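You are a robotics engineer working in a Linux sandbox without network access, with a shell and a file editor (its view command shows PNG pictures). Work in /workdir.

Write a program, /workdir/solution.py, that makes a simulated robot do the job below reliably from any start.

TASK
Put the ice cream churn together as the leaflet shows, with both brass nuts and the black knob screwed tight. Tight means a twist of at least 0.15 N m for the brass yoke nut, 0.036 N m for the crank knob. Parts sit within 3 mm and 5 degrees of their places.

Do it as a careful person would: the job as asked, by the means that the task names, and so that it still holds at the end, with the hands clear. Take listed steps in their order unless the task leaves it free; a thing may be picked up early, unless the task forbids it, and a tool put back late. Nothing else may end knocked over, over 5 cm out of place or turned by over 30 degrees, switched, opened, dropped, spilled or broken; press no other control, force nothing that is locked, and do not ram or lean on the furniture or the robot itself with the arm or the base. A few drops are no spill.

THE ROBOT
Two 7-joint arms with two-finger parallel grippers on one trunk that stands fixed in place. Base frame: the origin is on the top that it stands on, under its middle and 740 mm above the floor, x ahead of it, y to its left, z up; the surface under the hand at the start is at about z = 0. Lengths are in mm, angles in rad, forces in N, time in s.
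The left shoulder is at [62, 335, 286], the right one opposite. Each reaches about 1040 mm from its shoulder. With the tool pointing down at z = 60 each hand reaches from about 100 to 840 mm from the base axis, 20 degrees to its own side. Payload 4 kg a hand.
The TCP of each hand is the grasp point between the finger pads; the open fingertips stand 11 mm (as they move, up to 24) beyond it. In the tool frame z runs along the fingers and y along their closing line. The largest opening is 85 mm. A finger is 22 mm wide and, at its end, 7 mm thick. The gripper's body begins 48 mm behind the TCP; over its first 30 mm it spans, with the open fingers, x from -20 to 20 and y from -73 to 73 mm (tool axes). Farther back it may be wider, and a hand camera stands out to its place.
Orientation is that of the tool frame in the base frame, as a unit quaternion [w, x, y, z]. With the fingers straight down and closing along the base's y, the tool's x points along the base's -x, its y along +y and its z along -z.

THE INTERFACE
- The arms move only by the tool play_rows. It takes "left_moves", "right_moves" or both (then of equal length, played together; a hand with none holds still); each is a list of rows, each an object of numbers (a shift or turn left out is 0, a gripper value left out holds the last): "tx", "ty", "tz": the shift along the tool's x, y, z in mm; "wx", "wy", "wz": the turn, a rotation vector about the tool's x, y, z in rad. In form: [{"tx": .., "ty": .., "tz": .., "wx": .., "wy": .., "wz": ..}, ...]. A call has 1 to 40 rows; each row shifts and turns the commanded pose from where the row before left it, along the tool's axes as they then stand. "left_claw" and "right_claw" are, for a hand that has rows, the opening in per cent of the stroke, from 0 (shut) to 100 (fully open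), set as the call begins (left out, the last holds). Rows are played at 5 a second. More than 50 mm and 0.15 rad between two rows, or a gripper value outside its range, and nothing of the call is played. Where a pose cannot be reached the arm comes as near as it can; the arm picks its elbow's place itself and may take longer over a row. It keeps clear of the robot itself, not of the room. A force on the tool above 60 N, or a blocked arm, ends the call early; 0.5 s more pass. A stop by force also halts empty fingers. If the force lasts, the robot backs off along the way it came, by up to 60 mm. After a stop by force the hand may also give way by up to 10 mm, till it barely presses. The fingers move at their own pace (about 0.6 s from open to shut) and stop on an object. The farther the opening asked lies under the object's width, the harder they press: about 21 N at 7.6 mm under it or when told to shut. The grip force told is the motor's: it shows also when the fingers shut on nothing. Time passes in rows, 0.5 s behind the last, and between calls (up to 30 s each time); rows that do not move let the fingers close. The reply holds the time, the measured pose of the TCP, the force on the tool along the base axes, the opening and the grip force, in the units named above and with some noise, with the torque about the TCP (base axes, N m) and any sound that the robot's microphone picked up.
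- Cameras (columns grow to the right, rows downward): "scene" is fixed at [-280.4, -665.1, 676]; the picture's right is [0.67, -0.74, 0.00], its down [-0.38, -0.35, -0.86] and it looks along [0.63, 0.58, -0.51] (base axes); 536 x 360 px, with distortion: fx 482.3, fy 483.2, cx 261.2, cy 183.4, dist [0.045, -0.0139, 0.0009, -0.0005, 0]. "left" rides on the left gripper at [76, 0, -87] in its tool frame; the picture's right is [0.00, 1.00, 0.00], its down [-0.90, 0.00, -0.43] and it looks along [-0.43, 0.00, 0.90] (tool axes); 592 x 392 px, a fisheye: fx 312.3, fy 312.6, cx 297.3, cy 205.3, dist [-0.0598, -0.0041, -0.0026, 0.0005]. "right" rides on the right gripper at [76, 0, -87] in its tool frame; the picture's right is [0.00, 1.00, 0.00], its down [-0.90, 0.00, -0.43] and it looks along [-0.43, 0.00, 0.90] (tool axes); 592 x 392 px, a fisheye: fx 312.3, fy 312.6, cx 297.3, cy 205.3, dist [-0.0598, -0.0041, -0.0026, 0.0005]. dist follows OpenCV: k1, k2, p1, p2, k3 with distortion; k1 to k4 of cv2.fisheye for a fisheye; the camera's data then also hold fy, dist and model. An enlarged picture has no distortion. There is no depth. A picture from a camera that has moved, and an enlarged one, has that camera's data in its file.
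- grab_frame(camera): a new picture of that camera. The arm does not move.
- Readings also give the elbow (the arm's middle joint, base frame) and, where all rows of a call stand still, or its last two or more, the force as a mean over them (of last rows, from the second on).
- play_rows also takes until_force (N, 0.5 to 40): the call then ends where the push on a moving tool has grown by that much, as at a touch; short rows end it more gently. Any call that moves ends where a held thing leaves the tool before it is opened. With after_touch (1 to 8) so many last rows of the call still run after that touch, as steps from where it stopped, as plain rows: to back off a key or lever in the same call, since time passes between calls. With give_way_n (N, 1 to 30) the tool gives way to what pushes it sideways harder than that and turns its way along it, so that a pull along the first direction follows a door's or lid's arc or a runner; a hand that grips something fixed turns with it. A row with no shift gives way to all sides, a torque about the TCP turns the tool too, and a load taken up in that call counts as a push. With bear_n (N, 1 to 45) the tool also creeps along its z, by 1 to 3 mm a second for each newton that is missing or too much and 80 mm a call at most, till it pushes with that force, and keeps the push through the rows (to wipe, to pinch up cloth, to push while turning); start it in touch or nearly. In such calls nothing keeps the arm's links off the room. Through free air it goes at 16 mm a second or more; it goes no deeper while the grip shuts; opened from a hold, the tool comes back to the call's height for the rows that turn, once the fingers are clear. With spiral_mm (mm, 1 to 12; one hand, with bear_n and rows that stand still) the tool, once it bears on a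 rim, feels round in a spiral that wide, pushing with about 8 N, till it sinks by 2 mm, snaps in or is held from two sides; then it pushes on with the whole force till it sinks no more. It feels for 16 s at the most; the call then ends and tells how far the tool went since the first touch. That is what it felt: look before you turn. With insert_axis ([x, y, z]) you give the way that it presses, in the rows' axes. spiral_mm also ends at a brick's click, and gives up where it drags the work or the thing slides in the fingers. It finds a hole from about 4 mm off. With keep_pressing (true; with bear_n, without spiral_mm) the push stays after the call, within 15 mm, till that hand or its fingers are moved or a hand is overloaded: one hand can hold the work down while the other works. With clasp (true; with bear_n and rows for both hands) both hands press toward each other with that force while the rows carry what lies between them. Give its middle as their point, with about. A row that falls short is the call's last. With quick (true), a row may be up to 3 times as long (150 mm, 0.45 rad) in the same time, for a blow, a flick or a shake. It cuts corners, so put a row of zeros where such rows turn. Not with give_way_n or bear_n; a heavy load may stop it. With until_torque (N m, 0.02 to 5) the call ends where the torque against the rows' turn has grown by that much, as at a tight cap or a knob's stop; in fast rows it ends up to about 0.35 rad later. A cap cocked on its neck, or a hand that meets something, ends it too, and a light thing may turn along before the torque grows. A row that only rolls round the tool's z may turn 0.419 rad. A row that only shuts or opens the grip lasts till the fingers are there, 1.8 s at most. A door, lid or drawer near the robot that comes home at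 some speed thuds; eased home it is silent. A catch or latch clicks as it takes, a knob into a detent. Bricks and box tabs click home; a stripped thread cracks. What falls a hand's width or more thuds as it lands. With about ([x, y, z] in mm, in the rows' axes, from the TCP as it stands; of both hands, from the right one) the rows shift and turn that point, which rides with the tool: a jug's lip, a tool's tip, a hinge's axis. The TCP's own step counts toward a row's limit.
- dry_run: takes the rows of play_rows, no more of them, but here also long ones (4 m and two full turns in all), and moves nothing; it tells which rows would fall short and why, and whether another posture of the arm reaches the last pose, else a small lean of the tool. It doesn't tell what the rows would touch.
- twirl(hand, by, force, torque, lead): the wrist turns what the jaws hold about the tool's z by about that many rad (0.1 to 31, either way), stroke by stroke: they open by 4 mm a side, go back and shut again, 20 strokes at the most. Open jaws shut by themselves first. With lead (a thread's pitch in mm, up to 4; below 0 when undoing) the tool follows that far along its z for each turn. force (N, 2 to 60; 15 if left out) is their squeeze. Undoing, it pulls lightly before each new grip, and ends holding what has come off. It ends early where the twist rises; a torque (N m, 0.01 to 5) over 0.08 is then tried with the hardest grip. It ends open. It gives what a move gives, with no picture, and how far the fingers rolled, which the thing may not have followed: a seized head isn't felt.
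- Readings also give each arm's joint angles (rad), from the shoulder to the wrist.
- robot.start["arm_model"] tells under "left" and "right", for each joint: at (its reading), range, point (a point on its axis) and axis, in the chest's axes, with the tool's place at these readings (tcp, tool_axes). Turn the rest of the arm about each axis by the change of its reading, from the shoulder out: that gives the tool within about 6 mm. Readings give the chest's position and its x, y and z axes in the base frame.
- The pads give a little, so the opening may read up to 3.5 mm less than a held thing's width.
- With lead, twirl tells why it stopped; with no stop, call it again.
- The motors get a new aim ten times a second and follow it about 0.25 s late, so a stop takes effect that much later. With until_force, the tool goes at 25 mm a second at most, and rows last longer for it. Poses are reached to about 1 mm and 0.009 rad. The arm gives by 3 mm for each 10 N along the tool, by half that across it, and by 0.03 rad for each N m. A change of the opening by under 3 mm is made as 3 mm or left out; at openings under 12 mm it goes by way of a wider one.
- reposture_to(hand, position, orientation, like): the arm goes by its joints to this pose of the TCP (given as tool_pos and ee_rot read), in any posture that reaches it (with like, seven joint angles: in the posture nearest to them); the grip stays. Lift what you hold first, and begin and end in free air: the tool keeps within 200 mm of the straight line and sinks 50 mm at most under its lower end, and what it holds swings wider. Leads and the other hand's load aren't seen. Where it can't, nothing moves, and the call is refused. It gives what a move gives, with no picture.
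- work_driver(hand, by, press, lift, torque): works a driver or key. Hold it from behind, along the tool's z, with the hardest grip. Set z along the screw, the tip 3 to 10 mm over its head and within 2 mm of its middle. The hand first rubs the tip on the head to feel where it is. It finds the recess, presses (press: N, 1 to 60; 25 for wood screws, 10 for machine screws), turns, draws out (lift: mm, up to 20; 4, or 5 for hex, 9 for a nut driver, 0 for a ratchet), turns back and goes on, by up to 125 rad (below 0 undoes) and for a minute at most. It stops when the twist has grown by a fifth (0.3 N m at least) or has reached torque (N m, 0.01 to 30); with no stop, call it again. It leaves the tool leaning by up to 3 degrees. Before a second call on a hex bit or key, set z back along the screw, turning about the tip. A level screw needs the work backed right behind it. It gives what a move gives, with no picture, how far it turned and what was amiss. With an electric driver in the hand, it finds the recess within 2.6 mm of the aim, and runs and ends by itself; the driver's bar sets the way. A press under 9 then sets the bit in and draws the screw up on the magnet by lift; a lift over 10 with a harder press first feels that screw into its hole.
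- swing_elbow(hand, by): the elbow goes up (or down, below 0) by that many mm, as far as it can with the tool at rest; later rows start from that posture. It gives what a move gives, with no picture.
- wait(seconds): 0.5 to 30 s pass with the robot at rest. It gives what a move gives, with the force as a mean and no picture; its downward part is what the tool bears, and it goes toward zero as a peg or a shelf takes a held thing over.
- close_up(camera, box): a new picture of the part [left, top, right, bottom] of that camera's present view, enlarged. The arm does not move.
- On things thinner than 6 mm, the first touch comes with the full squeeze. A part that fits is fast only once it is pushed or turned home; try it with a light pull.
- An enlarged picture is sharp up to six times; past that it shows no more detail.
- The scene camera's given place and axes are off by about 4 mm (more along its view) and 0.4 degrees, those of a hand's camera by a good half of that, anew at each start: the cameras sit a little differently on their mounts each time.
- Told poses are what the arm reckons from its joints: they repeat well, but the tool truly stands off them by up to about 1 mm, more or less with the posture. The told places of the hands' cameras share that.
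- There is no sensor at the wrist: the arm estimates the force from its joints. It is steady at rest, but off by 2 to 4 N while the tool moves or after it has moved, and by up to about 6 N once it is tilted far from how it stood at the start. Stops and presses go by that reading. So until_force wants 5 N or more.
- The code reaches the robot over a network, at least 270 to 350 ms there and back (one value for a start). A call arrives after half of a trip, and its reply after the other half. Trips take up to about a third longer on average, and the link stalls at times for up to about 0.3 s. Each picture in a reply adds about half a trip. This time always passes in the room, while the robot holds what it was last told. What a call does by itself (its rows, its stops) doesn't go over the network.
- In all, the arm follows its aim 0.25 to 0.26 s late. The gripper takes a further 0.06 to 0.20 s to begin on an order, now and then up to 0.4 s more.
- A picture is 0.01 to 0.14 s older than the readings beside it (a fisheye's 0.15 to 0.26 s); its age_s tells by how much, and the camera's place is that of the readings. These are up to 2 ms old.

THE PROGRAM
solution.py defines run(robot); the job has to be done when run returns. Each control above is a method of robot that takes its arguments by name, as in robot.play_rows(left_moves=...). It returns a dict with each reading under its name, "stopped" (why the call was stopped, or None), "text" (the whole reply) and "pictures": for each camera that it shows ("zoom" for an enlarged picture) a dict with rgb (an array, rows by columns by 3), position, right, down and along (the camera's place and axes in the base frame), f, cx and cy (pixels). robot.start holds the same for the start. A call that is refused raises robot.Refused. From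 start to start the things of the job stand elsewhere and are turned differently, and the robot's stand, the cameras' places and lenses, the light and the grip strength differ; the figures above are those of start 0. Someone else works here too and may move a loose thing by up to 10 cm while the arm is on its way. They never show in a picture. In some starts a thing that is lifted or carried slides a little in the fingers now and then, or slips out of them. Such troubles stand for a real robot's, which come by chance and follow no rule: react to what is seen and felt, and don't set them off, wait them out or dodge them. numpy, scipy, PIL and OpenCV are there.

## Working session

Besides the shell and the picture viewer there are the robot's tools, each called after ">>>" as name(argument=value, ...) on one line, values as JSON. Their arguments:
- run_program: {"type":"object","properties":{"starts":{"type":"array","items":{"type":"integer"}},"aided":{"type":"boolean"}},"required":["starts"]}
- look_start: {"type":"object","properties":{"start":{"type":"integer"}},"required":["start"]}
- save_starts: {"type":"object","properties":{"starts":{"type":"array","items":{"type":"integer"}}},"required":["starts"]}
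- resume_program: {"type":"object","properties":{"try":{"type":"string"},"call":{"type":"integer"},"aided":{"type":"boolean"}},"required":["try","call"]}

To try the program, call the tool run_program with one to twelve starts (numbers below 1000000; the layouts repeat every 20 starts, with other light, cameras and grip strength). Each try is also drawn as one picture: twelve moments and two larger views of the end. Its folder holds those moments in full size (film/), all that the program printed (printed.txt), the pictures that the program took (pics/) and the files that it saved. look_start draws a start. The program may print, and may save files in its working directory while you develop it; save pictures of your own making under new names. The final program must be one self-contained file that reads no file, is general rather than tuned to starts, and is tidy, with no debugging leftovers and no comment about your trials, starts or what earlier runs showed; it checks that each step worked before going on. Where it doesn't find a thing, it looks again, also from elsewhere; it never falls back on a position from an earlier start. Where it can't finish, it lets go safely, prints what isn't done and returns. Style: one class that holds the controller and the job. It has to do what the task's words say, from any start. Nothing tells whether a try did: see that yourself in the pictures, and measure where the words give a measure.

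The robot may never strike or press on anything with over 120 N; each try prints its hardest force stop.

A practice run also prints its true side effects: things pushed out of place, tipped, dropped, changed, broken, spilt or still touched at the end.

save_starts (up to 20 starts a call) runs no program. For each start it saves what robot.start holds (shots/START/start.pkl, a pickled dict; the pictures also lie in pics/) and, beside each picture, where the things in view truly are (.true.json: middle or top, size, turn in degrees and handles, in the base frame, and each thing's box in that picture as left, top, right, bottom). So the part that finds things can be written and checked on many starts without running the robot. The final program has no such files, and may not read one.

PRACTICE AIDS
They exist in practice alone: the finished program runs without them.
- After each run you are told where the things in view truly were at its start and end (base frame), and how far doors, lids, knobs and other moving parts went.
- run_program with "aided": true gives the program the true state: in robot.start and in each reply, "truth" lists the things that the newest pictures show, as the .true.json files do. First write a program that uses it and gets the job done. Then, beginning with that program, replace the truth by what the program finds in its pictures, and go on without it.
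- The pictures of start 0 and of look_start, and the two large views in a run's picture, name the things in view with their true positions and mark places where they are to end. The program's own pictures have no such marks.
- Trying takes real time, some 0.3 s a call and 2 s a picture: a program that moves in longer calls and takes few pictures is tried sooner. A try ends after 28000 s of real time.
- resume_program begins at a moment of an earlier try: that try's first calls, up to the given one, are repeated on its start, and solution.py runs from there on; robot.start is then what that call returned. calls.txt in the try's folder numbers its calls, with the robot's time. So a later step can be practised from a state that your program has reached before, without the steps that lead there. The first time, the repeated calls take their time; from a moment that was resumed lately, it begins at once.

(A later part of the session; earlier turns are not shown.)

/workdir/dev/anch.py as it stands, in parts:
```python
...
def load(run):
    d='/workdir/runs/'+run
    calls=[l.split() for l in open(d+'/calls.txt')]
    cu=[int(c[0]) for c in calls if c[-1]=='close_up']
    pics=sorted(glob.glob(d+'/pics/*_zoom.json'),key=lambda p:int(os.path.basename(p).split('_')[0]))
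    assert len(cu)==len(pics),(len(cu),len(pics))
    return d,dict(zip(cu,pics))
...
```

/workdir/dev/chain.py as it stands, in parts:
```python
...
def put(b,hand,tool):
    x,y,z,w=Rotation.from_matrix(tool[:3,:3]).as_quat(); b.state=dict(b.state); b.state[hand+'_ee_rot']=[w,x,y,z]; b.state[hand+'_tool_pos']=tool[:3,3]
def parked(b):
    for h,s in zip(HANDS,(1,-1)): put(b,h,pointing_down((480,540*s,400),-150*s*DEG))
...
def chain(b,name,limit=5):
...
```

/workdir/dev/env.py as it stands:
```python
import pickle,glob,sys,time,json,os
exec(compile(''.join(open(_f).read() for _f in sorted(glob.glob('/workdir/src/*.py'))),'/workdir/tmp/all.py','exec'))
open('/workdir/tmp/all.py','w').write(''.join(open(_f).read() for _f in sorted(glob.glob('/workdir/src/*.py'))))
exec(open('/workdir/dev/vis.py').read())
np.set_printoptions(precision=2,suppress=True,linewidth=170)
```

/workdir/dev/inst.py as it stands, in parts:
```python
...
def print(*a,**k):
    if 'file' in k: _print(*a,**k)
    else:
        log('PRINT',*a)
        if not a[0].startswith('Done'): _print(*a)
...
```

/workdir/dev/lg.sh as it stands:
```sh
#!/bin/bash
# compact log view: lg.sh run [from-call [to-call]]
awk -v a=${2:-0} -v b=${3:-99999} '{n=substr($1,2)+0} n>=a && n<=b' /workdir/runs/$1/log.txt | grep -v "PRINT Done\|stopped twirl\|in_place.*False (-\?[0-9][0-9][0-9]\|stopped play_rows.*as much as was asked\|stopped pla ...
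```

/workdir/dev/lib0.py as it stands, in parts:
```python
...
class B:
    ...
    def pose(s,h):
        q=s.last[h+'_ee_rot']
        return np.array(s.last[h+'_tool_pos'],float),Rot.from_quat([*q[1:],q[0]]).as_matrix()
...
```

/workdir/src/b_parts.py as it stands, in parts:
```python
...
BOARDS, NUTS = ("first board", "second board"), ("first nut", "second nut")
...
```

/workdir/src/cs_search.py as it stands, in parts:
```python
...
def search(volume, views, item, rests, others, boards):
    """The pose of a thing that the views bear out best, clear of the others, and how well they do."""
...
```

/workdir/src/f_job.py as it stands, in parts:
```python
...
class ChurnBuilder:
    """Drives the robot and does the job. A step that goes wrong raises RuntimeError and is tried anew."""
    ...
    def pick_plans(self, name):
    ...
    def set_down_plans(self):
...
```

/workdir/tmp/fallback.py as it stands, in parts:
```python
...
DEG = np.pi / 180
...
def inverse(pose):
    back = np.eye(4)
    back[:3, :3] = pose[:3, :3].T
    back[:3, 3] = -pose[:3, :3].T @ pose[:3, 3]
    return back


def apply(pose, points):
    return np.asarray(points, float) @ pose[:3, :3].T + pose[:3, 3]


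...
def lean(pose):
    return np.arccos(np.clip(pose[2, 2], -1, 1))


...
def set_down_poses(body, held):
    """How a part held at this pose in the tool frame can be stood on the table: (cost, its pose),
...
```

```bash
cd /workdir && sed -i 's/| grep -v "PRINT Done/| grep -v "TRUTH moved cream can.*tilt 90\\|PRINT Done/' dev/lg.sh; W=200 dev/lg.sh 042_start42 219 | grep -v "^\S* \S* *dry\|wound" | head -70;  W=200 dev/lg.sh 042_start40 602 | grep -v "^\S* \S* *dry\|wound" | head -40; ls runs/042_start47 | head -20; grep -i "side eff\|dropped" -r runs/042_start4*/printed.txt runs/042_start4*/*.txt | head
```

```text
[236 401s]  measure -> can (333.8,224.1,29.3 l90.1 h-162) 0.44 err[21.5  8.4  0.2] t90 y21.0
[241 413s]  contrast 0.000
[246 421s]  contrast 0.338
[246 421s] pick can
[250 438s]  reach left (350.7,214.0,75.4 l159.0 h-66) pitch 105 direct False open 74 w 58 [-0.2  0.6 -0.4  2.2 -0.3  0.6  1.4]
[255 444s]  !! pick the left hand met something on its way
[255 444s]     best agreement 0.76
[255 444s] PRINT Setback: the left hand met something on its way.
[255 444s] locate can
[276 479s]  measure -> can (332.5,224.4,30.5 l90.8 h-170) 0.21 err[14.2  6.1  0.8] t90 y18.0
[276 479s]  take_stock can
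[276 479s]   search can (320.4,220.0,28.9 l90.0 h-160) 0.93 err[-0.5  0.8 -0. ] t90 y18.0 2s
[296 514s]  measure -> can (320.6,220.0,29.3 l90.1 h-165) 0.49 err[-0.5  0.7  0.2] t90 y18.0
[301 525s]  contrast 0.076
[301 525s] pick can
[301 525s]  reach NO PLAN None
[301 525s] pick -> NONE
[301 525s] make_room can
[301 525s]  locate dasher
[319 553s]   measure -> dasher (315.1,296.2,9.0 l0.0 h-0) 0.57 err[ 0.1  1.1 -0.5] t0 y-90.0
[319 553s]  pick dasher
[323 562s]   reach left (315.1,296.1,186.6 l180.0 h-97) pitch 0 direct True open 25 w 8.9 [ 1.   0.1  0.9  2.3 -0.1  0.8  1.7]
[328 568s]  pick -> True w 8.7 ag 0.64
[328 568s]  set_down
[333 584s]   reach left (460.0,400.0,167.6 l180.0 h-97) [ 0.5  0.6  1.   1.9 -0.6  1.   2.4]
[335 585s]   look_in_hand -> change 1.0 score 0.69 first 0.69 (459.4,400.4,24.0 l0.3 h-1) err[-0.4  0.7 -0.5] t0 y-90.0 w 8.7
[338 591s]   let_go dasher (459.5,399.7,-0.6 l0.3 h0) F [-0.4, 1.3, 1.0]
[340 594s] PRINT Setback: no hand could get at the can.
[340 594s] clear_hands
[344 601s]  reposture left [ 0.2  0.6  1.5  1.1 -0.7  1.9  0.5] like [-0.5  0.4  0.   1.1  0.   1.7 -0.1]
[345 605s]  reposture -> True [-0.5  0.4  0.   1.1 -0.   1.7 -0.1]
[345 605s] locate can
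[363 630s]  measure -> can (321.6,220.7,29.5 l90.2 h-171) 0.76 err[0.6 1.4 0.3] t90 y18.0
[368 641s]  contrast 0.062
[368 641s] pick can
[372 660s]  reach left (327.7,230.7,62.6 l147.0 h117) pitch -120 direct False open 74 w 58 [-0.3  0.6 -0.1  2.4 -1.   0.6 -0.8]
[377 667s] pick -> False w 57.8 ag 0.66
[377 667s] set_down
[382 682s]  reach left (246.8,362.3,66.9 l146.5 h117) [-0.7  0.6  0.1  2.4 -0.6  0.8 -0.6]
[384 683s]  look_in_hand -> change 1.4 score 0.68 first 0.68 (242.8,370.8,62.8 l90.0 h-160) err[ 0.2 -1.3  0.9] t90 y19.0 w 57.8
[387 688s]  let_go can (243.5,371.6,38.2 l89.6 h-143) F [2.0, 0.1, 1.0]
[389 691s] locate can
[408 716s]  measure -> can (238.3,372.6,38.5 l90.2 h-162) 0.45 err[0.6 1.5 0.3] t90 y19.0
[413 726s]  contrast 0.129
[413 726s] pick can
[417 739s]  reach left (255.5,321.8,71.8 l134.8 h109) pitch -45 direct False open 74 w 58 [ 0.7  0.7  0.   2.2  0.5  0.9 -3. ]
[422 747s] pick -> False w 57.8 ag 0.68
[422 747s] set_down
[427 770s]  reach left (418.2,-391.4,53.8 l135.0 h102) [ 0.9  1.1 -0.3  1.3 -0.5  0.1 -2.2]
[429 771s]  look_in_hand -> change 2.6 score 0.71 first 0.70 (421.1,-401.6,26.5 l0.6 h-88) err[0.7 0.  0.5] t1 y5.0 w 57.8
[432 776s]  let_go can (420.1,-400.0,1.1 l0.3 h-90) F [2.3, 1.0, 1.5]
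[434 779s] locate can
[456 814s]  measure -> can (419.3,-399.1,0.0 l0.1 h-93) 0.83 err[-0.6  1.   0. ] t0 y2.0
[456 814s]  contrast 0.467
[456 814s]  contrast 0.348
[456 814s]  contrast 0.437
[456 814s] pick can
[460 823s]  reach right (419.5,-399.0,141.3 l179.9 h-91) pitch 0 direct True open 74 w 58 [-0.3  0.4 -0.1  2.   0.   0.8 -1.4]
[465 830s] pick -> True w 58.1 ag 0.89
[465 830s] DIRECT after 2
[465 830s] RESULT can ok
[465 830s] STEP 4 set_down ()
[465 830s] set_down
[470 844s]  reach right (460.0,-280.0,131.3 l180.0 h-88) [-0.   0.5 -0.2  1.9  0.1  0.8 -1.8]
[472 846s]  look_in_hand -> change 0.5 score 0.81 first 0.79 (460.0,-281.1,24.9 l0.1 h-90) err[-0.   1.9  0.9] t0 y5.0 w 58.1
[475 851s]  let_go can (460.0,-279.6,0.9 l0.1 h-90) F [0.8, 0.0, -0.7]
[477 854s] STEP 5 _grip ('first nut',)
[477 854s] locate first nut
[496 882s]  measure -> first nut (239.4,-101.7,9.0 l0.0 h-1) 0.56 err[-0.6  0.3 -0.5] t0 y-4.0
[496 882s] pick first nut
[602 1132s] pick -> True w 58.0 ag 0.49
[602 1132s] DIRECT after 1
[602 1132s] RESULT can ok
[602 1132s] STEP 4 set_down ()
[602 1132s] set_down
[607 1149s]  reach right (301.9,-438.8,124.1 l150.0 h32) [ 2.4 -0.7  2.3  2.1  0.7  1.3 -0.1]
[609 1150s]  look_in_hand -> change 3.0 score 0.77 first 0.76 (297.6,-441.8,24.5 l1.6 h-152) err[-0.2  0.2  0.5] t2 y124.0 w 58.0
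[612 1156s]  let_go can (299.4,-440.3,0.6 l0.1 h-150) F [1.5, -1.6, 1.3]
[614 1159s] STEP 5 _grip ('cover',)
[614 1159s] locate cover
[618 1165s]  reposture right [ 2.2 -0.5  2.3  1.1  0.4  1.7 -0.3] like [-0.5  0.4 -0.   1.1 -0.   1.7 -0.1]
[619 1173s]  reposture -> True [-0.5  0.4  0.   1.1 -0.   1.7 -0. ]
[637 1198s]  measure -> cover (248.9,253.7,9.0 l0.0 h0) 0.77 err[-0.1 -0.3  0. ] t0 y-36.0
[637 1198s] pick cover
[640 1212s]  reposture left [ 0.2  0.6  1.3  1.1 -0.5  1.8  0.4] like [-0.5  0.4  0.   1.1  0.   1.7 -0.1]
[641 1217s]  reposture -> True [-0.5  0.4  0.   1.1 -0.   1.7 -0.1]
[645 1234s]  reach right (248.9,253.7,81.3 l180.0 h-33) pitch 0 direct True open 40 w 24 [ 1.1  0.9 -0.2  1.1  0.2  1.1 -2. ]
[650 1240s] pick -> True w 23.9 ag 0.88
[650 1240s] DIRECT after 0
[653 1245s] DROP cover (268.9,124.2,280.3 l167.7 h-32)
[654 1247s] TRUTH moved can cover [271.0, 129.0, 254.0] -> [275.0, 120.0, 21.0] tilt 0
[654 1247s] SOUND ['heard: thud']
[654 1247s] STEP 6 _grip ('cover',)
[654 1247s] locate cover
[654 1247s]  survey 0
[717 1324s]  take_stock cover
[717 1324s]   search cover (275.3,119.9,10.1 l0.5 h0) 1.10 err[ 0.4 -0.2  1.1] t0 y-40.0 4s
[735 1362s]  measure -> cover (275.6,119.4,9.0 l0.0 h0) 0.66 err[ 0.6 -0.5  0. ] t0 y-40.0
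[735 1362s] pick cover
[742 1391s]  reach right (275.6,119.5,81.3 l180.0 h-18) pitch 0 direct True open 40 w 24 [ 1.   0.7 -0.2  1.6  0.2  0.8 -1.6]
[747 1398s] pick -> True w 22.1 ag 0.87
[747 1398s] DIRECT after 0
[747 1398s] RESULT cover ok
[747 1398s] STEP 7 set_down ()
[747 1398s] set_down
[752 1413s]  reach right (260.0,240.0,71.3 l180.0 h11) [ 1.1  0.9 -0.3  1.2  0.3  1.1 -1.2]
[754 1415s]  look_in_hand -> change 0.5 score 0.84 first 0.84 (261.4,239.8,34.5 l0.1 h30) err[-0.6 -0.2  0.5] t0 y-11.0 w 22.1
[757 1421s]  let_go cover (260.3,240.0,8.8 l0.1 h30) F [-0.4, 0.1, 0.8]
[759 1424s] STEP 8 _grip ('second nut',)
[759 1424s] locate second nut
calls.txt
ck_0113step_164.60_2114.4.pkl
ck_0144step_246.40_1914.0.pkl
ck_0249locate_443.80_1549.0.pkl
ck_0309locate_553.80_1549.6.pkl
ck_0369locate_664.00_1550.9.pkl
ck_0427locate_771.70_1548.4.pkl
ck_0485locate_879.30_1551.5.pkl
ck_0542locate_987.60_1587.9.pkl
ck_0599locate_1096.00_1510.1.pkl
ck_0657locate_1205.10_1591.1.pkl
ck_0717locate_1311.40_1585.9.pkl
ck_0777locate_1417.50_1584.1.pkl
ck_0837locate_1522.80_1584.7.pkl
ck_0958locate_1751.70_1586.7.pkl
ck_1017locate_1855.10_1582.4.pkl
ck_1077locate_1960.00_1586.3.pkl
ck_1136locate_2085.10_1513.7.pkl
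ck_1195locate_2199.80_1581.2.pkl
ck_1254locate_2308.30_1581.5.pkl
```

```bash
cd /workdir && ls runs/042_start47/o0[2-6]*myoke* ; python3 - <<'E'
import cv2,glob,numpy as np
fs=sorted(glob.glob('/workdir/runs/042_start47/pics/*zoom*.png'))
def near(n): return [f for f in fs if n-22<=int(f.split('/')[-1].split('_')[0])<=n]
import re
ms=sorted(int(re.search(r'o(\d+)_',f).group(1)) for f in glob.glob('/workdir/runs/042_start47/o0*myoke*'))
print(ms)
ims=[]
for n in (ms[1],ms[3]):
    for f in near(n)[-6::2]: ims.append(cv2.resize(cv2.imread(f),(592,592)))
cv2.imwrite('/workdir/tmp/last.png',np.vstack([np.hstack(ims[:3]),np.hstack(ims[3:6])]))
E
```

```text
runs/042_start47/o0228_myoke.jpg
runs/042_start47/o0268_myoke.jpg
runs/042_start47/o0288_myoke.jpg
runs/042_start47/o0328_myoke.jpg
runs/042_start47/o0348_myoke.jpg
runs/042_start47/o0388_myoke.jpg
runs/042_start47/o0406_myoke.jpg
runs/042_start47/o0446_myoke.jpg
runs/042_start47/o0464_myoke.jpg
runs/042_start47/o0504_myoke.jpg
runs/042_start47/o0522_myoke.jpg
runs/042_start47/o0561_myoke.jpg
runs/042_start47/o0579_myoke.jpg
runs/042_start47/o0618_myoke.jpg
runs/042_start47/o0636_myoke.jpg
runs/042_start47/o0676_myoke.jpg
runs/042_start47/o0696_myoke.jpg
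[131, 228, 268, 288, 328, 348, 388, 406, 446, 464, 504, 522, 561, 579, 618, 636, 676, 696, 736, 756, 796, 816, 856, 874, 917, 937, 977, 997]Traceback (most recent call last):
  File "<stdin>", line 10, in <module>
    return _nx.concatenate(arrs, 1, dtype=dtype, casting=casting)
           ~~~~~~~~~~~~~~~^^^^^^^^^^^^^^^^^^^^^^^^^^^^^^^^^^^^^^^
ValueError: need at least one array to concatenate
```

View /workdir/tmp/last.png

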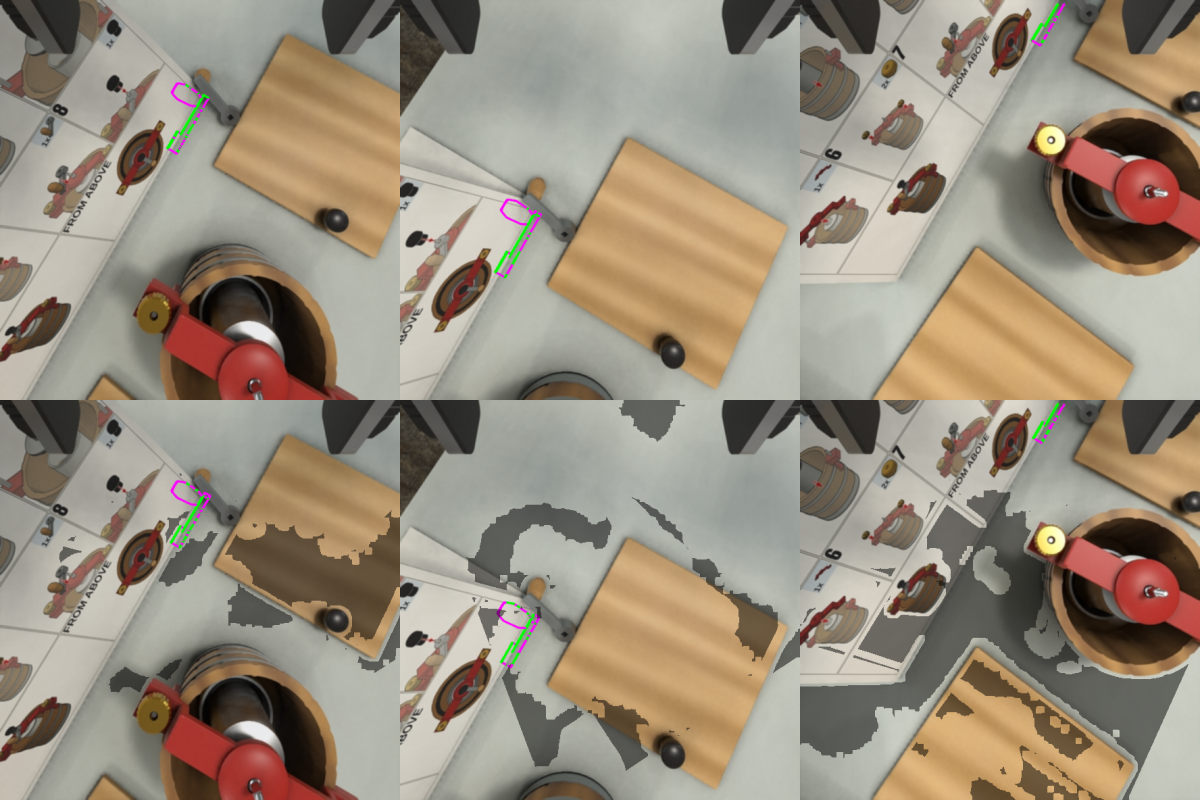

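```bash
cd /workdir && ls runs/042_start47/pics | sed -n '1,5p;100,104p'; ls runs/042_start47/pics | wc -l; ls runs/042_start47/o0[2-3]*; python3 - <<'E'
import cv2,glob,numpy as np
fs=[glob.glob('/workdir/runs/042_start47/o%04d_*yoke*'%n)[0] for n in (228,288,522)]
cv2.imwrite('/workdir/tmp/last.png',np.vstack([cv2.imread(f) for f in fs]))
E
```

```text
000_left.json
000_left.png
000_right.json
000_right.png
000_scene.json
1128_zoom.png
1138_zoom.json
1138_zoom.png
1149_zoom.json
1149_zoom.png
1232
runs/042_start47/o0207_tcrank.jpg
runs/042_start47/o0228_myoke.jpg
runs/042_start47/o0244_hyoke.jpg
runs/042_start47/o0268_myoke.jpg
runs/042_start47/o0288_myoke.jpg
runs/042_start47/o0304_hyoke.jpg
runs/042_start47/o0328_myoke.jpg
runs/042_start47/o0348_myoke.jpg
runs/042_start47/o0364_hyoke.jpg
runs/042_start47/o0388_myoke.jpg
```

View /workdir/tmp/last.png

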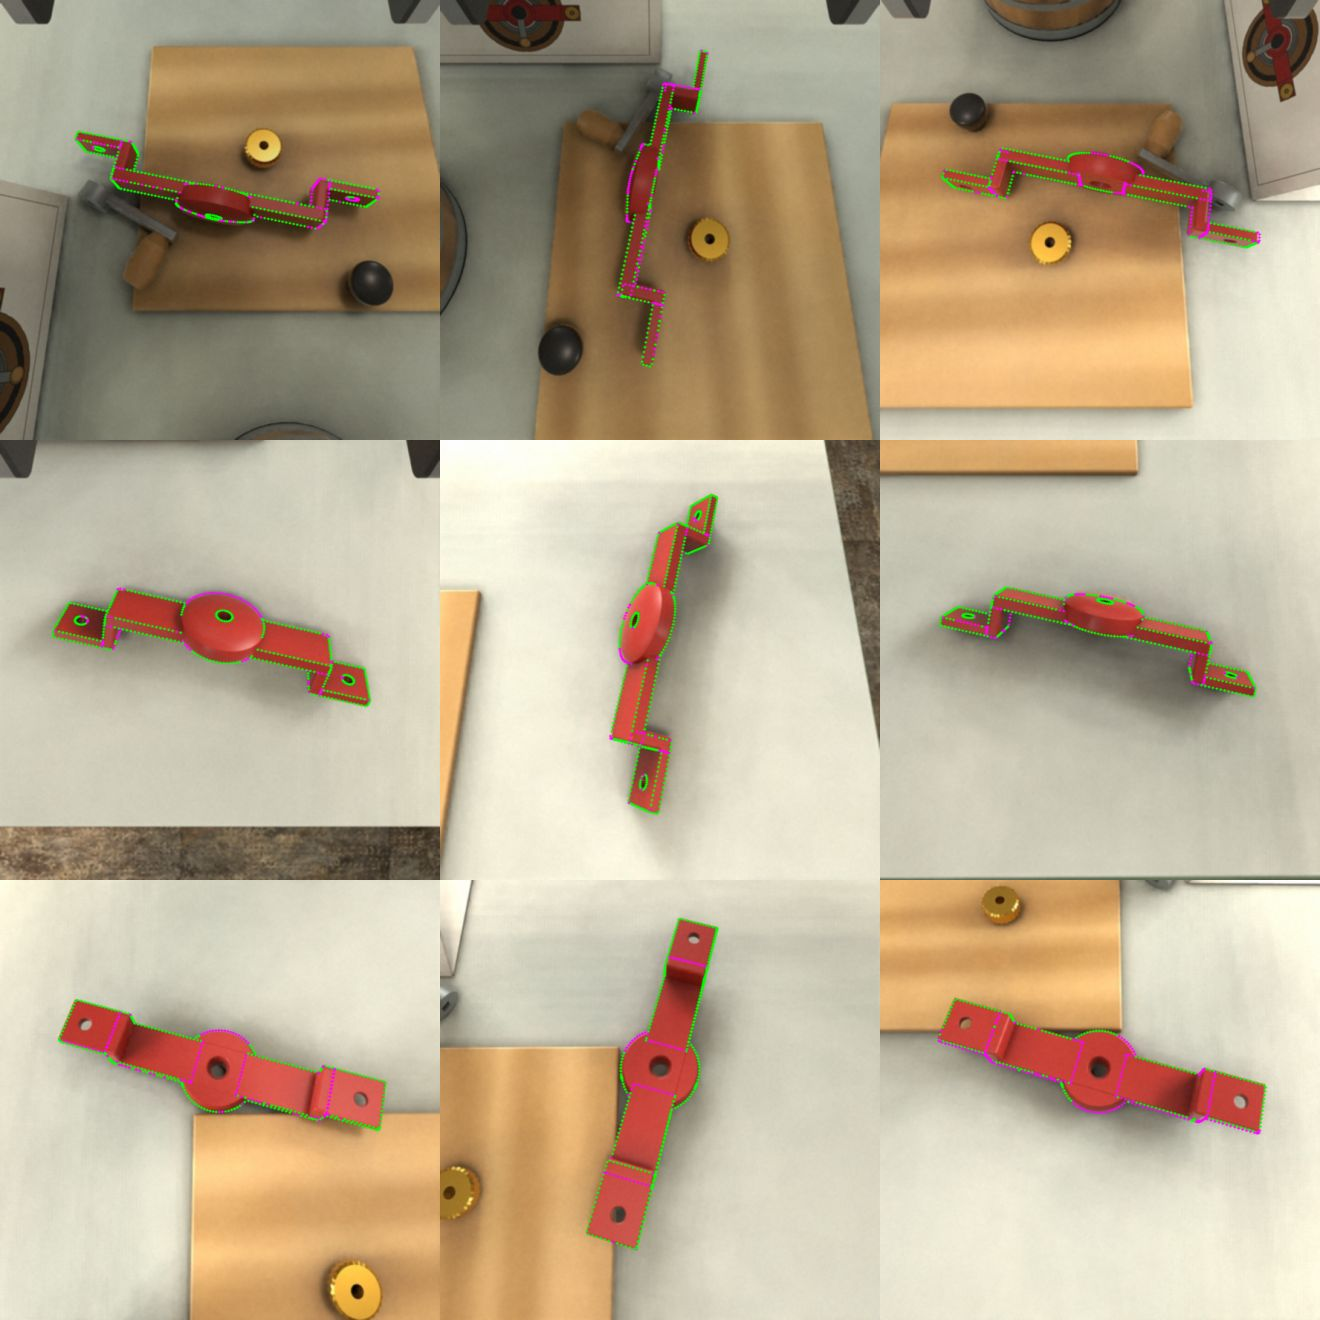

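```bash
cd /workdir && cat dev/chain.py; ls runs/042_start40/ck*; sed -n 190,214p src/a_geom.py; cat src/d_arm.py
```

```text
# offline: drop a part in random stable poses near its origin, and follow the planner's pick / set-down chain
exec(open('/workdir/dev/stable.py').read().split("if __name__")[0])
exec(open('/workdir/dev/plan1.py').read().split("if __name__")[0].split("\n",1)[1])
ST=pickle.load(open('tmp/stable.pkl','rb')); COM={}
def put(b,hand,tool):
    x,y,z,w=Rotation.from_matrix(tool[:3,:3]).as_quat(); b.state=dict(b.state); b.state[hand+'_ee_rot']=[w,x,y,z]; b.state[hand+'_tool_pos']=tool[:3,3]
def parked(b):
    for h,s in zip(HANDS,(1,-1)): put(b,h,pointing_down((480,540*s,400),-150*s*DEG))
def rest_at(b,name,down,yaw,xy):
    body=b.things[name].body
    R_=turn(Z*yaw)@turn(swing_between(down,-Z)) if down[2]<.9999 else turn(Z*yaw)@turn(X*np.pi)
    p=shift(*xy,0)@resting(body,R_)
    g=ground(b.boards(),apply(p,body.corners),0)
    return shift(0,0,g.max())@p,np.ptp(g)==0
def settled(b,name,pose):
    body=b.things[name].body
    if name not in COM: COM[name]=com(name,body)
    d0=-pose[2,:3]; d=settle(body.corners,COM[name],unit(d0+1e-4))
    if d@d0>0.9997: return pose
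    p=turn(swing_between(pose[:3,:3]@d,-Z),apply(pose,body.centre))@pose
    return shift(0,0,apply(pose,body.corners)[:,2].min()-apply(p,body.corners)[:,2].min())@p
def state(s,name):
    b=mk(s)
    for n in ORDER[:ORDER.index(name)]:
        b.things[n].pose=b.seat(n)[0]; b.mounted.add(n)
        if n in NUTS: b.things[n].pose[2,3]=129.5
    return b
def chain(b,name,limit=5):
    item=b.things[name]; out=[]
    for k in range(limit):
        parked(b); b.load=None
        c,p=next(b.pick_plans(name),(np.inf,None))
        out.append(f"[{item.pose[0,3]:.0f},{item.pose[1,3]:.0f} t{lean(item.pose)/DEG:.0f}]")
        if p is None: return None,out+['NO PICK']
        out.append(f"{c:.1f}{p.hand[0]} w{p.grasp.site.width:.0f} p{p.side.pitch/DEG:.0f} el{np.arcsin(min(1,-p.goal[2,2]))/DEG:.0f}")
        if p.direct: return k,out
        b.load=Record(hand=p.hand,name=name,site=p.grasp.site,held=inverse(p.grasp.tool),origin=item.pose); item.pose=None; put(b,p.hand,p.then[0])
        c,q=next(b.set_down_plans(),(np.inf,None))
        if q is None: return None,out+['NO SETDOWN']
        w=q.then[0]@b.load.held; low=apply(w,item.body.corners)[:,2].min(); fl=ground(b.boards(),apply(w,item.body.centre)[None])[0]; out.append(f'>t{lean(w)/DEG:.0f} d{low-fl:.0f} el{np.arcsin(min(1,-q.goal[2,2]))/DEG:.0f}'); item.pose=settled(b,name,shift(0,0,fl-low)@w)
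    return None,out+['LOOP']
def cases(name,count,seed=0,spread=70):
    rng=np.random.default_rng(seed); D=ST['first nut' if name in NUTS else name]
    ok=[s for s in range(20) if os.path.exists(f'tmp/poses{s}.pkl')]
    while count:
        s=int(rng.choice(ok)); b=state(s,name); item=b.things[name]; o=apply(item.pose,item.body.centre)
        for _ in range(30):
            p,flat=rest_at(b,name,D[rng.integers(len(D))],rng.uniform(0,2*np.pi),o[:2]+rng.normal(size=2)*spread)
            sc=b.scene(name)
            if flat and sc.tree.query(apply(p,item.body.cloud))[0].min()>4 and 130<p[0,3]<600: break
        else: continue
        item.pose=p; count-=1
        yield s,b
if __name__=='__main__':
    name=sys.argv[1].replace('_',' '); tally={}
    for k,(s,b) in enumerate(cases(name,int(sys.argv[2]),int(sys.argv[3]) if len(sys.argv)>3 else 0)):
        t0=time.time(); p0=b.things[name].pose; n,out=chain(b,name); tally[n]=tally.get(n,0)+1
        if n is None or n>int(os.environ.get('SHOW',1)): print(k,s,n,' '.join(out),'%.0fs'%(time.time()-t0),flush=True)
    print(name,tally)
runs/042_start40/ck_0115step_184.50_1948.9.pkl
runs/042_start40/ck_0143locate_261.60_1081.1.pkl
runs/042_start40/ck_0199step_367.40_1136.2.pkl
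runs/042_start40/ck_0305locate_555.40_867.3.pkl
runs/042_start40/ck_0345locate_639.10_866.3.pkl
runs/042_start40/ck_0375locate_700.30_869.0.pkl
runs/042_start40/ck_0409locate_770.60_1759.9.pkl
runs/042_start40/ck_0439locate_839.30_927.7.pkl
runs/042_start40/ck_0546locate_1027.90_336.3.pkl
runs/042_start40/ck_0602step_1131.70_1270.5.pkl
runs/042_start40/ck_0614step_1158.80_1436.4.pkl
runs/042_start40/ck_0654step_1246.70_2076.9.pkl
runs/042_start40/ck_0747step_1397.70_1861.3.pkl
runs/042_start40/ck_0759step_1423.50_2000.7.pkl


def fingertip(opening):
    """How far the fingertips stand beyond the TCP."""
    return 23.6 - 57.2 + np.sqrt(57.2 ** 2 - (opening / 2 - 5.3) ** 2)


def hand_boxes(opening):
    """The hand as boxes (low corner, high corner) in the tool frame; y is mirrored. Pads first."""
    half, tip = opening / 2, fingertip(opening)
    return np.array([
        [(-11, half, tip - 38), (11, half + 7.5, tip)],
        [(-8, half + 7, tip - 40), (8, half + 14.5, tip - 6.5)],
        [(-18, half + 1, tip - 60), (18, half + 17, tip - 36.5)],
        [(-15, half + 10, tip - 70), (15, half + 35, tip - 43)],
        [(-20, 0, -96), (20, 62 + 0.16 * opening, -48)],
        [(-40, 0, -300), (40, 42, -92)],
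        [(40, 0, -126), (100, 16, -84)],
        [(-54, 0, -122), (-40, 16, -84)],
        [(40, 0, -170), (74, 49, -142)],
        [(-60, 0, -370), (60, 65, -260)]], float)


# ---------------------------------------------------------------- pictures

# ---------------------------------------------------------------- the arms

def arm_layout(model, chest):
    """Shoulder, link lengths, joint senses and limits, from the arm's model stretched upright."""
    points = np.array([*model["point"], model["tcp"]], float)
    axes = np.array(model["axis"], float)
    for joint, angle in enumerate(model["at"]):
        back = turn(-angle * axes[joint], points[joint])
        points[joint + 1:] = apply(back, points[joint + 1:])
        axes[joint + 1:] = axes[joint + 1:] @ back[:3, :3].T
    limits = np.array(model["range"])[:, 1]
    limits[:6:2] = np.minimum(limits[:6:2], 2.4)    # keeps the rolling joints off their ends
    return Record(shoulder=np.r_[points[0, :2], points[1, 2]] + chest, links=np.diff(points[1::2, 2]),
                  senses=np.sign(axes[:, 1] + axes[:, 2]), limits=limits)


def euler_angles(matrices):
    """Both sets of z-y-z angles of rotation matrices."""
    first = np.arctan2(matrices[..., 1, 2], matrices[..., 0, 2])
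    second = np.arccos(np.clip(matrices[..., 2, 2], -1, 1))
    third = np.arctan2(matrices[..., 2, 1], -matrices[..., 2, 0])
    return wrap(np.stack([np.stack([first, second, third], -1),
                          np.stack([first + np.pi, -second, third + np.pi], -1)], -2))


def postures(arm, poses):
    """Joint angles (pose, posture, joint) that reach the poses with the elbow up, and the room that
    each posture leaves to the limits, in rad."""
    poses = np.asarray(poses)[:, None]
    upper, fore, hand = arm.links
    line = poses[..., :3, 3] - hand * poses[..., :3, 2] - arm.shoulder
    span, line = norm(line)[..., None], unit(line)
    near = np.minimum((upper ** 2 - fore ** 2 + span ** 2) / (2 * span), upper - 0.01)
    up = unit(Z - line * line[..., 2:])
    out = np.cross(up, line) * np.sign(arm.shoulder[1])
    swing = np.arange(-30, 61, 15)[:, None] * DEG
    elbow = near * line + np.sqrt(upper ** 2 - near ** 2) * (np.cos(swing) * up + np.sin(swing) * out)
    first, second = unit(elbow), unit(span * line - elbow)
    hinge = unit(np.cross(first, second))
    shoulder, forearm = (np.stack([np.cross(hinge, link), hinge, link], -1) for link in (first, second))
    bend = np.arccos(np.clip((first * second).sum(-1), -1, 1))[..., None]
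    inner = euler_angles(shoulder)
    outer = euler_angles(forearm.swapaxes(-1, -2) @ poses[..., :3, :3] * (-1, -1, 1))
    joints = np.concatenate([np.concatenate([inner[..., i, :], bend, outer[..., j, :]], -1)
                             for i, j in product((0, 1), (0, 1))], 1) * arm.senses
    room = (arm.limits - np.abs(joints)).min(-1)
    return joints, np.minimum(room, (upper + fore - 8 - span[..., 0]) / 120)


def between(start, goal, step=45, angle=0.14, long_way=False):
    """Poses from start (left out) to goal along a straight line, swinging and rolling evenly."""
    swing = swing_between(start[:3, 2], goal[:3, 2])
    roll = heading(inverse(turn(swing) @ start) @ goal)
    roll -= long_way * np.copysign(2 * np.pi, roll)
    line = goal[:3, 3] - start[:3, 3]
    count = int(max(1, np.ceil(norm(line) / step), np.ceil(np.hypot(norm(swing), roll) / angle)))
    return [shift(line * part) @ turn(swing * part, start[:3, 3]) @ start @ turn(Z * roll * part)
            for part in np.arange(1, count + 1) / count]


def rows_through(poses):
    """The rows that lead from the first pose through the others."""
    steps = (inverse(a) @ b for a, b in zip(poses, poses[1:]))
    return [dict(zip(("tx", "ty", "tz", "wx", "wy", "wz"), map(float, (*step[:3, 3], *rotvec(step)))))
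            for step in steps]


def box_gaps(boxes, tool, columns):
    """For each box of a hand, the gap to the nearest of the points (3 x n); below 0 if one is inside."""
    back = inverse(tool).astype(np.float32)
    x, y, z = back[:3, :3] @ columns + back[:3, 3:]
    near = (np.abs(x - 20) < 115) & (np.abs(y) < 115) & (np.abs(z + 170) < 235)
    low = np.where(boxes[:, 0] == 0, (0, -99, 0), boxes[:, 0])
    gaps = [np.maximum(low[:, k, None] - values, values - boxes[:, 1, k, None])
            for k, values in enumerate((x[near], np.abs(y[near]), z[near]))]
    return np.maximum(np.maximum(gaps[0], gaps[1]), gaps[2]).min(1, initial=100)
```

```bash
cd /workdir && cat dev/plan1.py | head -30; cat > dev/fromck.py <<'E'
# offline builder from a checkpoint
exec(open('/workdir/dev/chain.py').read().split("if __name__")[0])
import glob
def from_ck(run,call):
    d=pickle.load(open(glob.glob(f'/workdir/runs/{run}/ck_{call:04d}*')[0],'rb'))
    b=ChurnBuilder(Record(start=d['start0']))
    for n,t in d.pop('things').items(): b.things[n].pose=t['pose']
    b.mounted=set(d['mounted']); b.stud_sides=d['stud_sides'] or dict(zip(NUTS,(1,-1))); parked(b); return b
E
cat > tmp/q1.py <<'E'
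exec(open('/workdir/dev/fromck.py').read())
b=from_ck('042_start40',345); it=b.things['can']; print(it.pose.round(2))
t0=time.time()
for k,(c,p) in zip(range(5),b.pick_plans('can')):
    held=inverse(p.grasp.tool)
    print(round(c,1),p.hand,p.side.pitch/DEG,[(round(c,1),round(lean(q)/DEG),round(apply(q,it.body.corners)[:,2].min()),round(np.arcsin(-(q@p.grasp.tool)[2,2])/DEG)) for c,q in set_down_poses(it,p.grasp.site,held,it.pose)],time.time()-t0)
    if k==0: first=p
p=first
b.load=Record(hand=p.hand,name='can',site=p.grasp.site,held=inverse(p.grasp.tool),origin=it.pose); it.pose=None; put(b,p.hand,p.then[0])
print([(round(c,1),q.goal[:3,3].round()) for _,(c,q) in zip(range(5),b.set_down_plans())],time.time()-t0)
E
python3 tmp/q1.py
```

```text
exec(open('/workdir/dev/env.py').read())
class R: pass
def mk(s):
    r=R(); r.start=pickle.load(open(f'shots/{s}/start.pkl','rb')); b=ChurnBuilder(r)
    for n,p in pickle.load(open(f'tmp/poses{s}.pkl','rb')).items():
        t=b.things[n]
        if t.grips:
            if n in NUTS: p=upright(p[:3,3])
            if n=='can' and lean(p)>1 and p[0,2]<0: p=p@turn(X*np.pi,(0,0,54))
            foot=apply(p,t.body.corners)[:,2].min(); p=shift(0,0,(9 if foot>5.5 else 0)-foot)@p
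        t.pose=p
    b.stud_sides={NUTS[0]:1,NUTS[1]:-1}
    return b
if __name__=='__main__':
  for s in sys.argv[1].split(','):
    b=mk(int(s)); out=[]
    for n in ORDER:
        t0=time.time(); c,p=next(b.pick_plans(n),(np.inf,None)); P=b.things[n].pose
        if p is None: out.append(f'{n} NONE {time.time()-t0:.0f}s')
        else: out.append(f"{n} {c:.1f}{p.hand[0]}"+(f" p{p.side.pitch/DEG:.0f}" if abs(p.side.pitch)>.01 else '')+('' if p.direct else f' STAGE el{np.arcsin(-p.goal[2,2])/DEG:.0f}')+(' narrow' if p.opening-p.grasp.site.width<10 else '')+(f' {time.time()-t0:.0f}s' if time.time()-t0>3 else '')+(f" tip{apply(p.grasp.tool,Z*fingertip(p.grasp.site.width))[2]:.1f}" if s=='0' else ''))
        b.things[n].pose=b.seat(n)[0]; b.mounted.append(n)
        if n in NUTS: b.things[n].pose[2,3]=129.5
    c,p=next(b.holder_plans(b.things['knob'].pose[:3,3]),(np.inf,None))
    print(s,'; '.join(out),'| holder %.1f'%c,p and (p.hand,p.goal[:3,2].round(1),p.goal[2,0].round(1)))Traceback (most recent call last):
  File "/workdir/tmp/q1.py", line 1, in <module>
    exec(open('/workdir/dev/fromck.py').read())
    ~~~~^^^^^^^^^^^^^^^^^^^^^^^^^^^^^^^^^^^^^^^
  File "<string>", line 2, in <module>
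  File "<string>", line 2
    exec(open('/workdir/dev/stable.py').read().split("
                                                     ^
SyntaxError: unterminated string literal (detected at line 2)
```

```bash
cd /workdir && sed -i "s|split(\"if __name__\")\[0\])|rsplit(\"if __name__\",1)[0])|" dev/fromck.py && head -3 dev/fromck.py && cat dev/env.py && python3 tmp/q1.py
```

```text
# offline builder from a checkpoint
exec(open('/workdir/dev/chain.py').read().rsplit("if __name__",1)[0])
import glob
import pickle,glob,sys,time,json,os
exec(compile(''.join(open(_f).read() for _f in sorted(glob.glob('/workdir/src/*.py'))),'/workdir/tmp/all.py','exec'))
open('/workdir/tmp/all.py','w').write(''.join(open(_f).read() for _f in sorted(glob.glob('/workdir/src/*.py'))))
exec(open('/workdir/dev/vis.py').read())
np.set_printoptions(precision=2,suppress=True,linewidth=170)
[[  1.    -0.09  -0.01 319.41]
 [ -0.09  -0.99  -0.06  54.83]
 [ -0.     0.06  -1.   109.32]
 [  0.     0.     0.     1.  ]]
21.0 left 165.0 [(np.float64(14.9), 105, 14, 14), (np.float64(14.9), 105, 14, 14), (np.float64(11.9), 90, 7, 15), (np.float64(10.8), 105, 0, 30)] 17.16122055053711
21.1 left -165.0 [(np.float64(14.9), 105, 14, 14), (np.float64(14.9), 105, 14, 14), (np.float64(10.8), 105, 0, 30), (np.float64(17.6), 105, 21, 0)] 17.161857843399048
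21.1 left -165.0 [(np.float64(14.9), 105, 14, 14), (np.float64(14.9), 105, 14, 14), (np.float64(10.8), 105, 0, 30), (np.float64(17.6), 105, 21, 0)] 17.162456512451172
21.1 right -165.0 [(np.float64(14.9), 105, 14, 14), (np.float64(14.9), 105, 14, 14), (np.float64(10.8), 105, 0, 30), (np.float64(17.6), 105, 21, 0)] 17.16301989555359
21.1 right -165.0 [(np.float64(14.9), 105, 14, 14), (np.float64(14.9), 105, 14, 14), (np.float64(10.8), 105, 0, 30), (np.float64(17.6), 105, 21, 0)] 17.163588285446167
[(np.float64(18.0), array([ 297., -393.,   84.]))] 17.21038293838501
```

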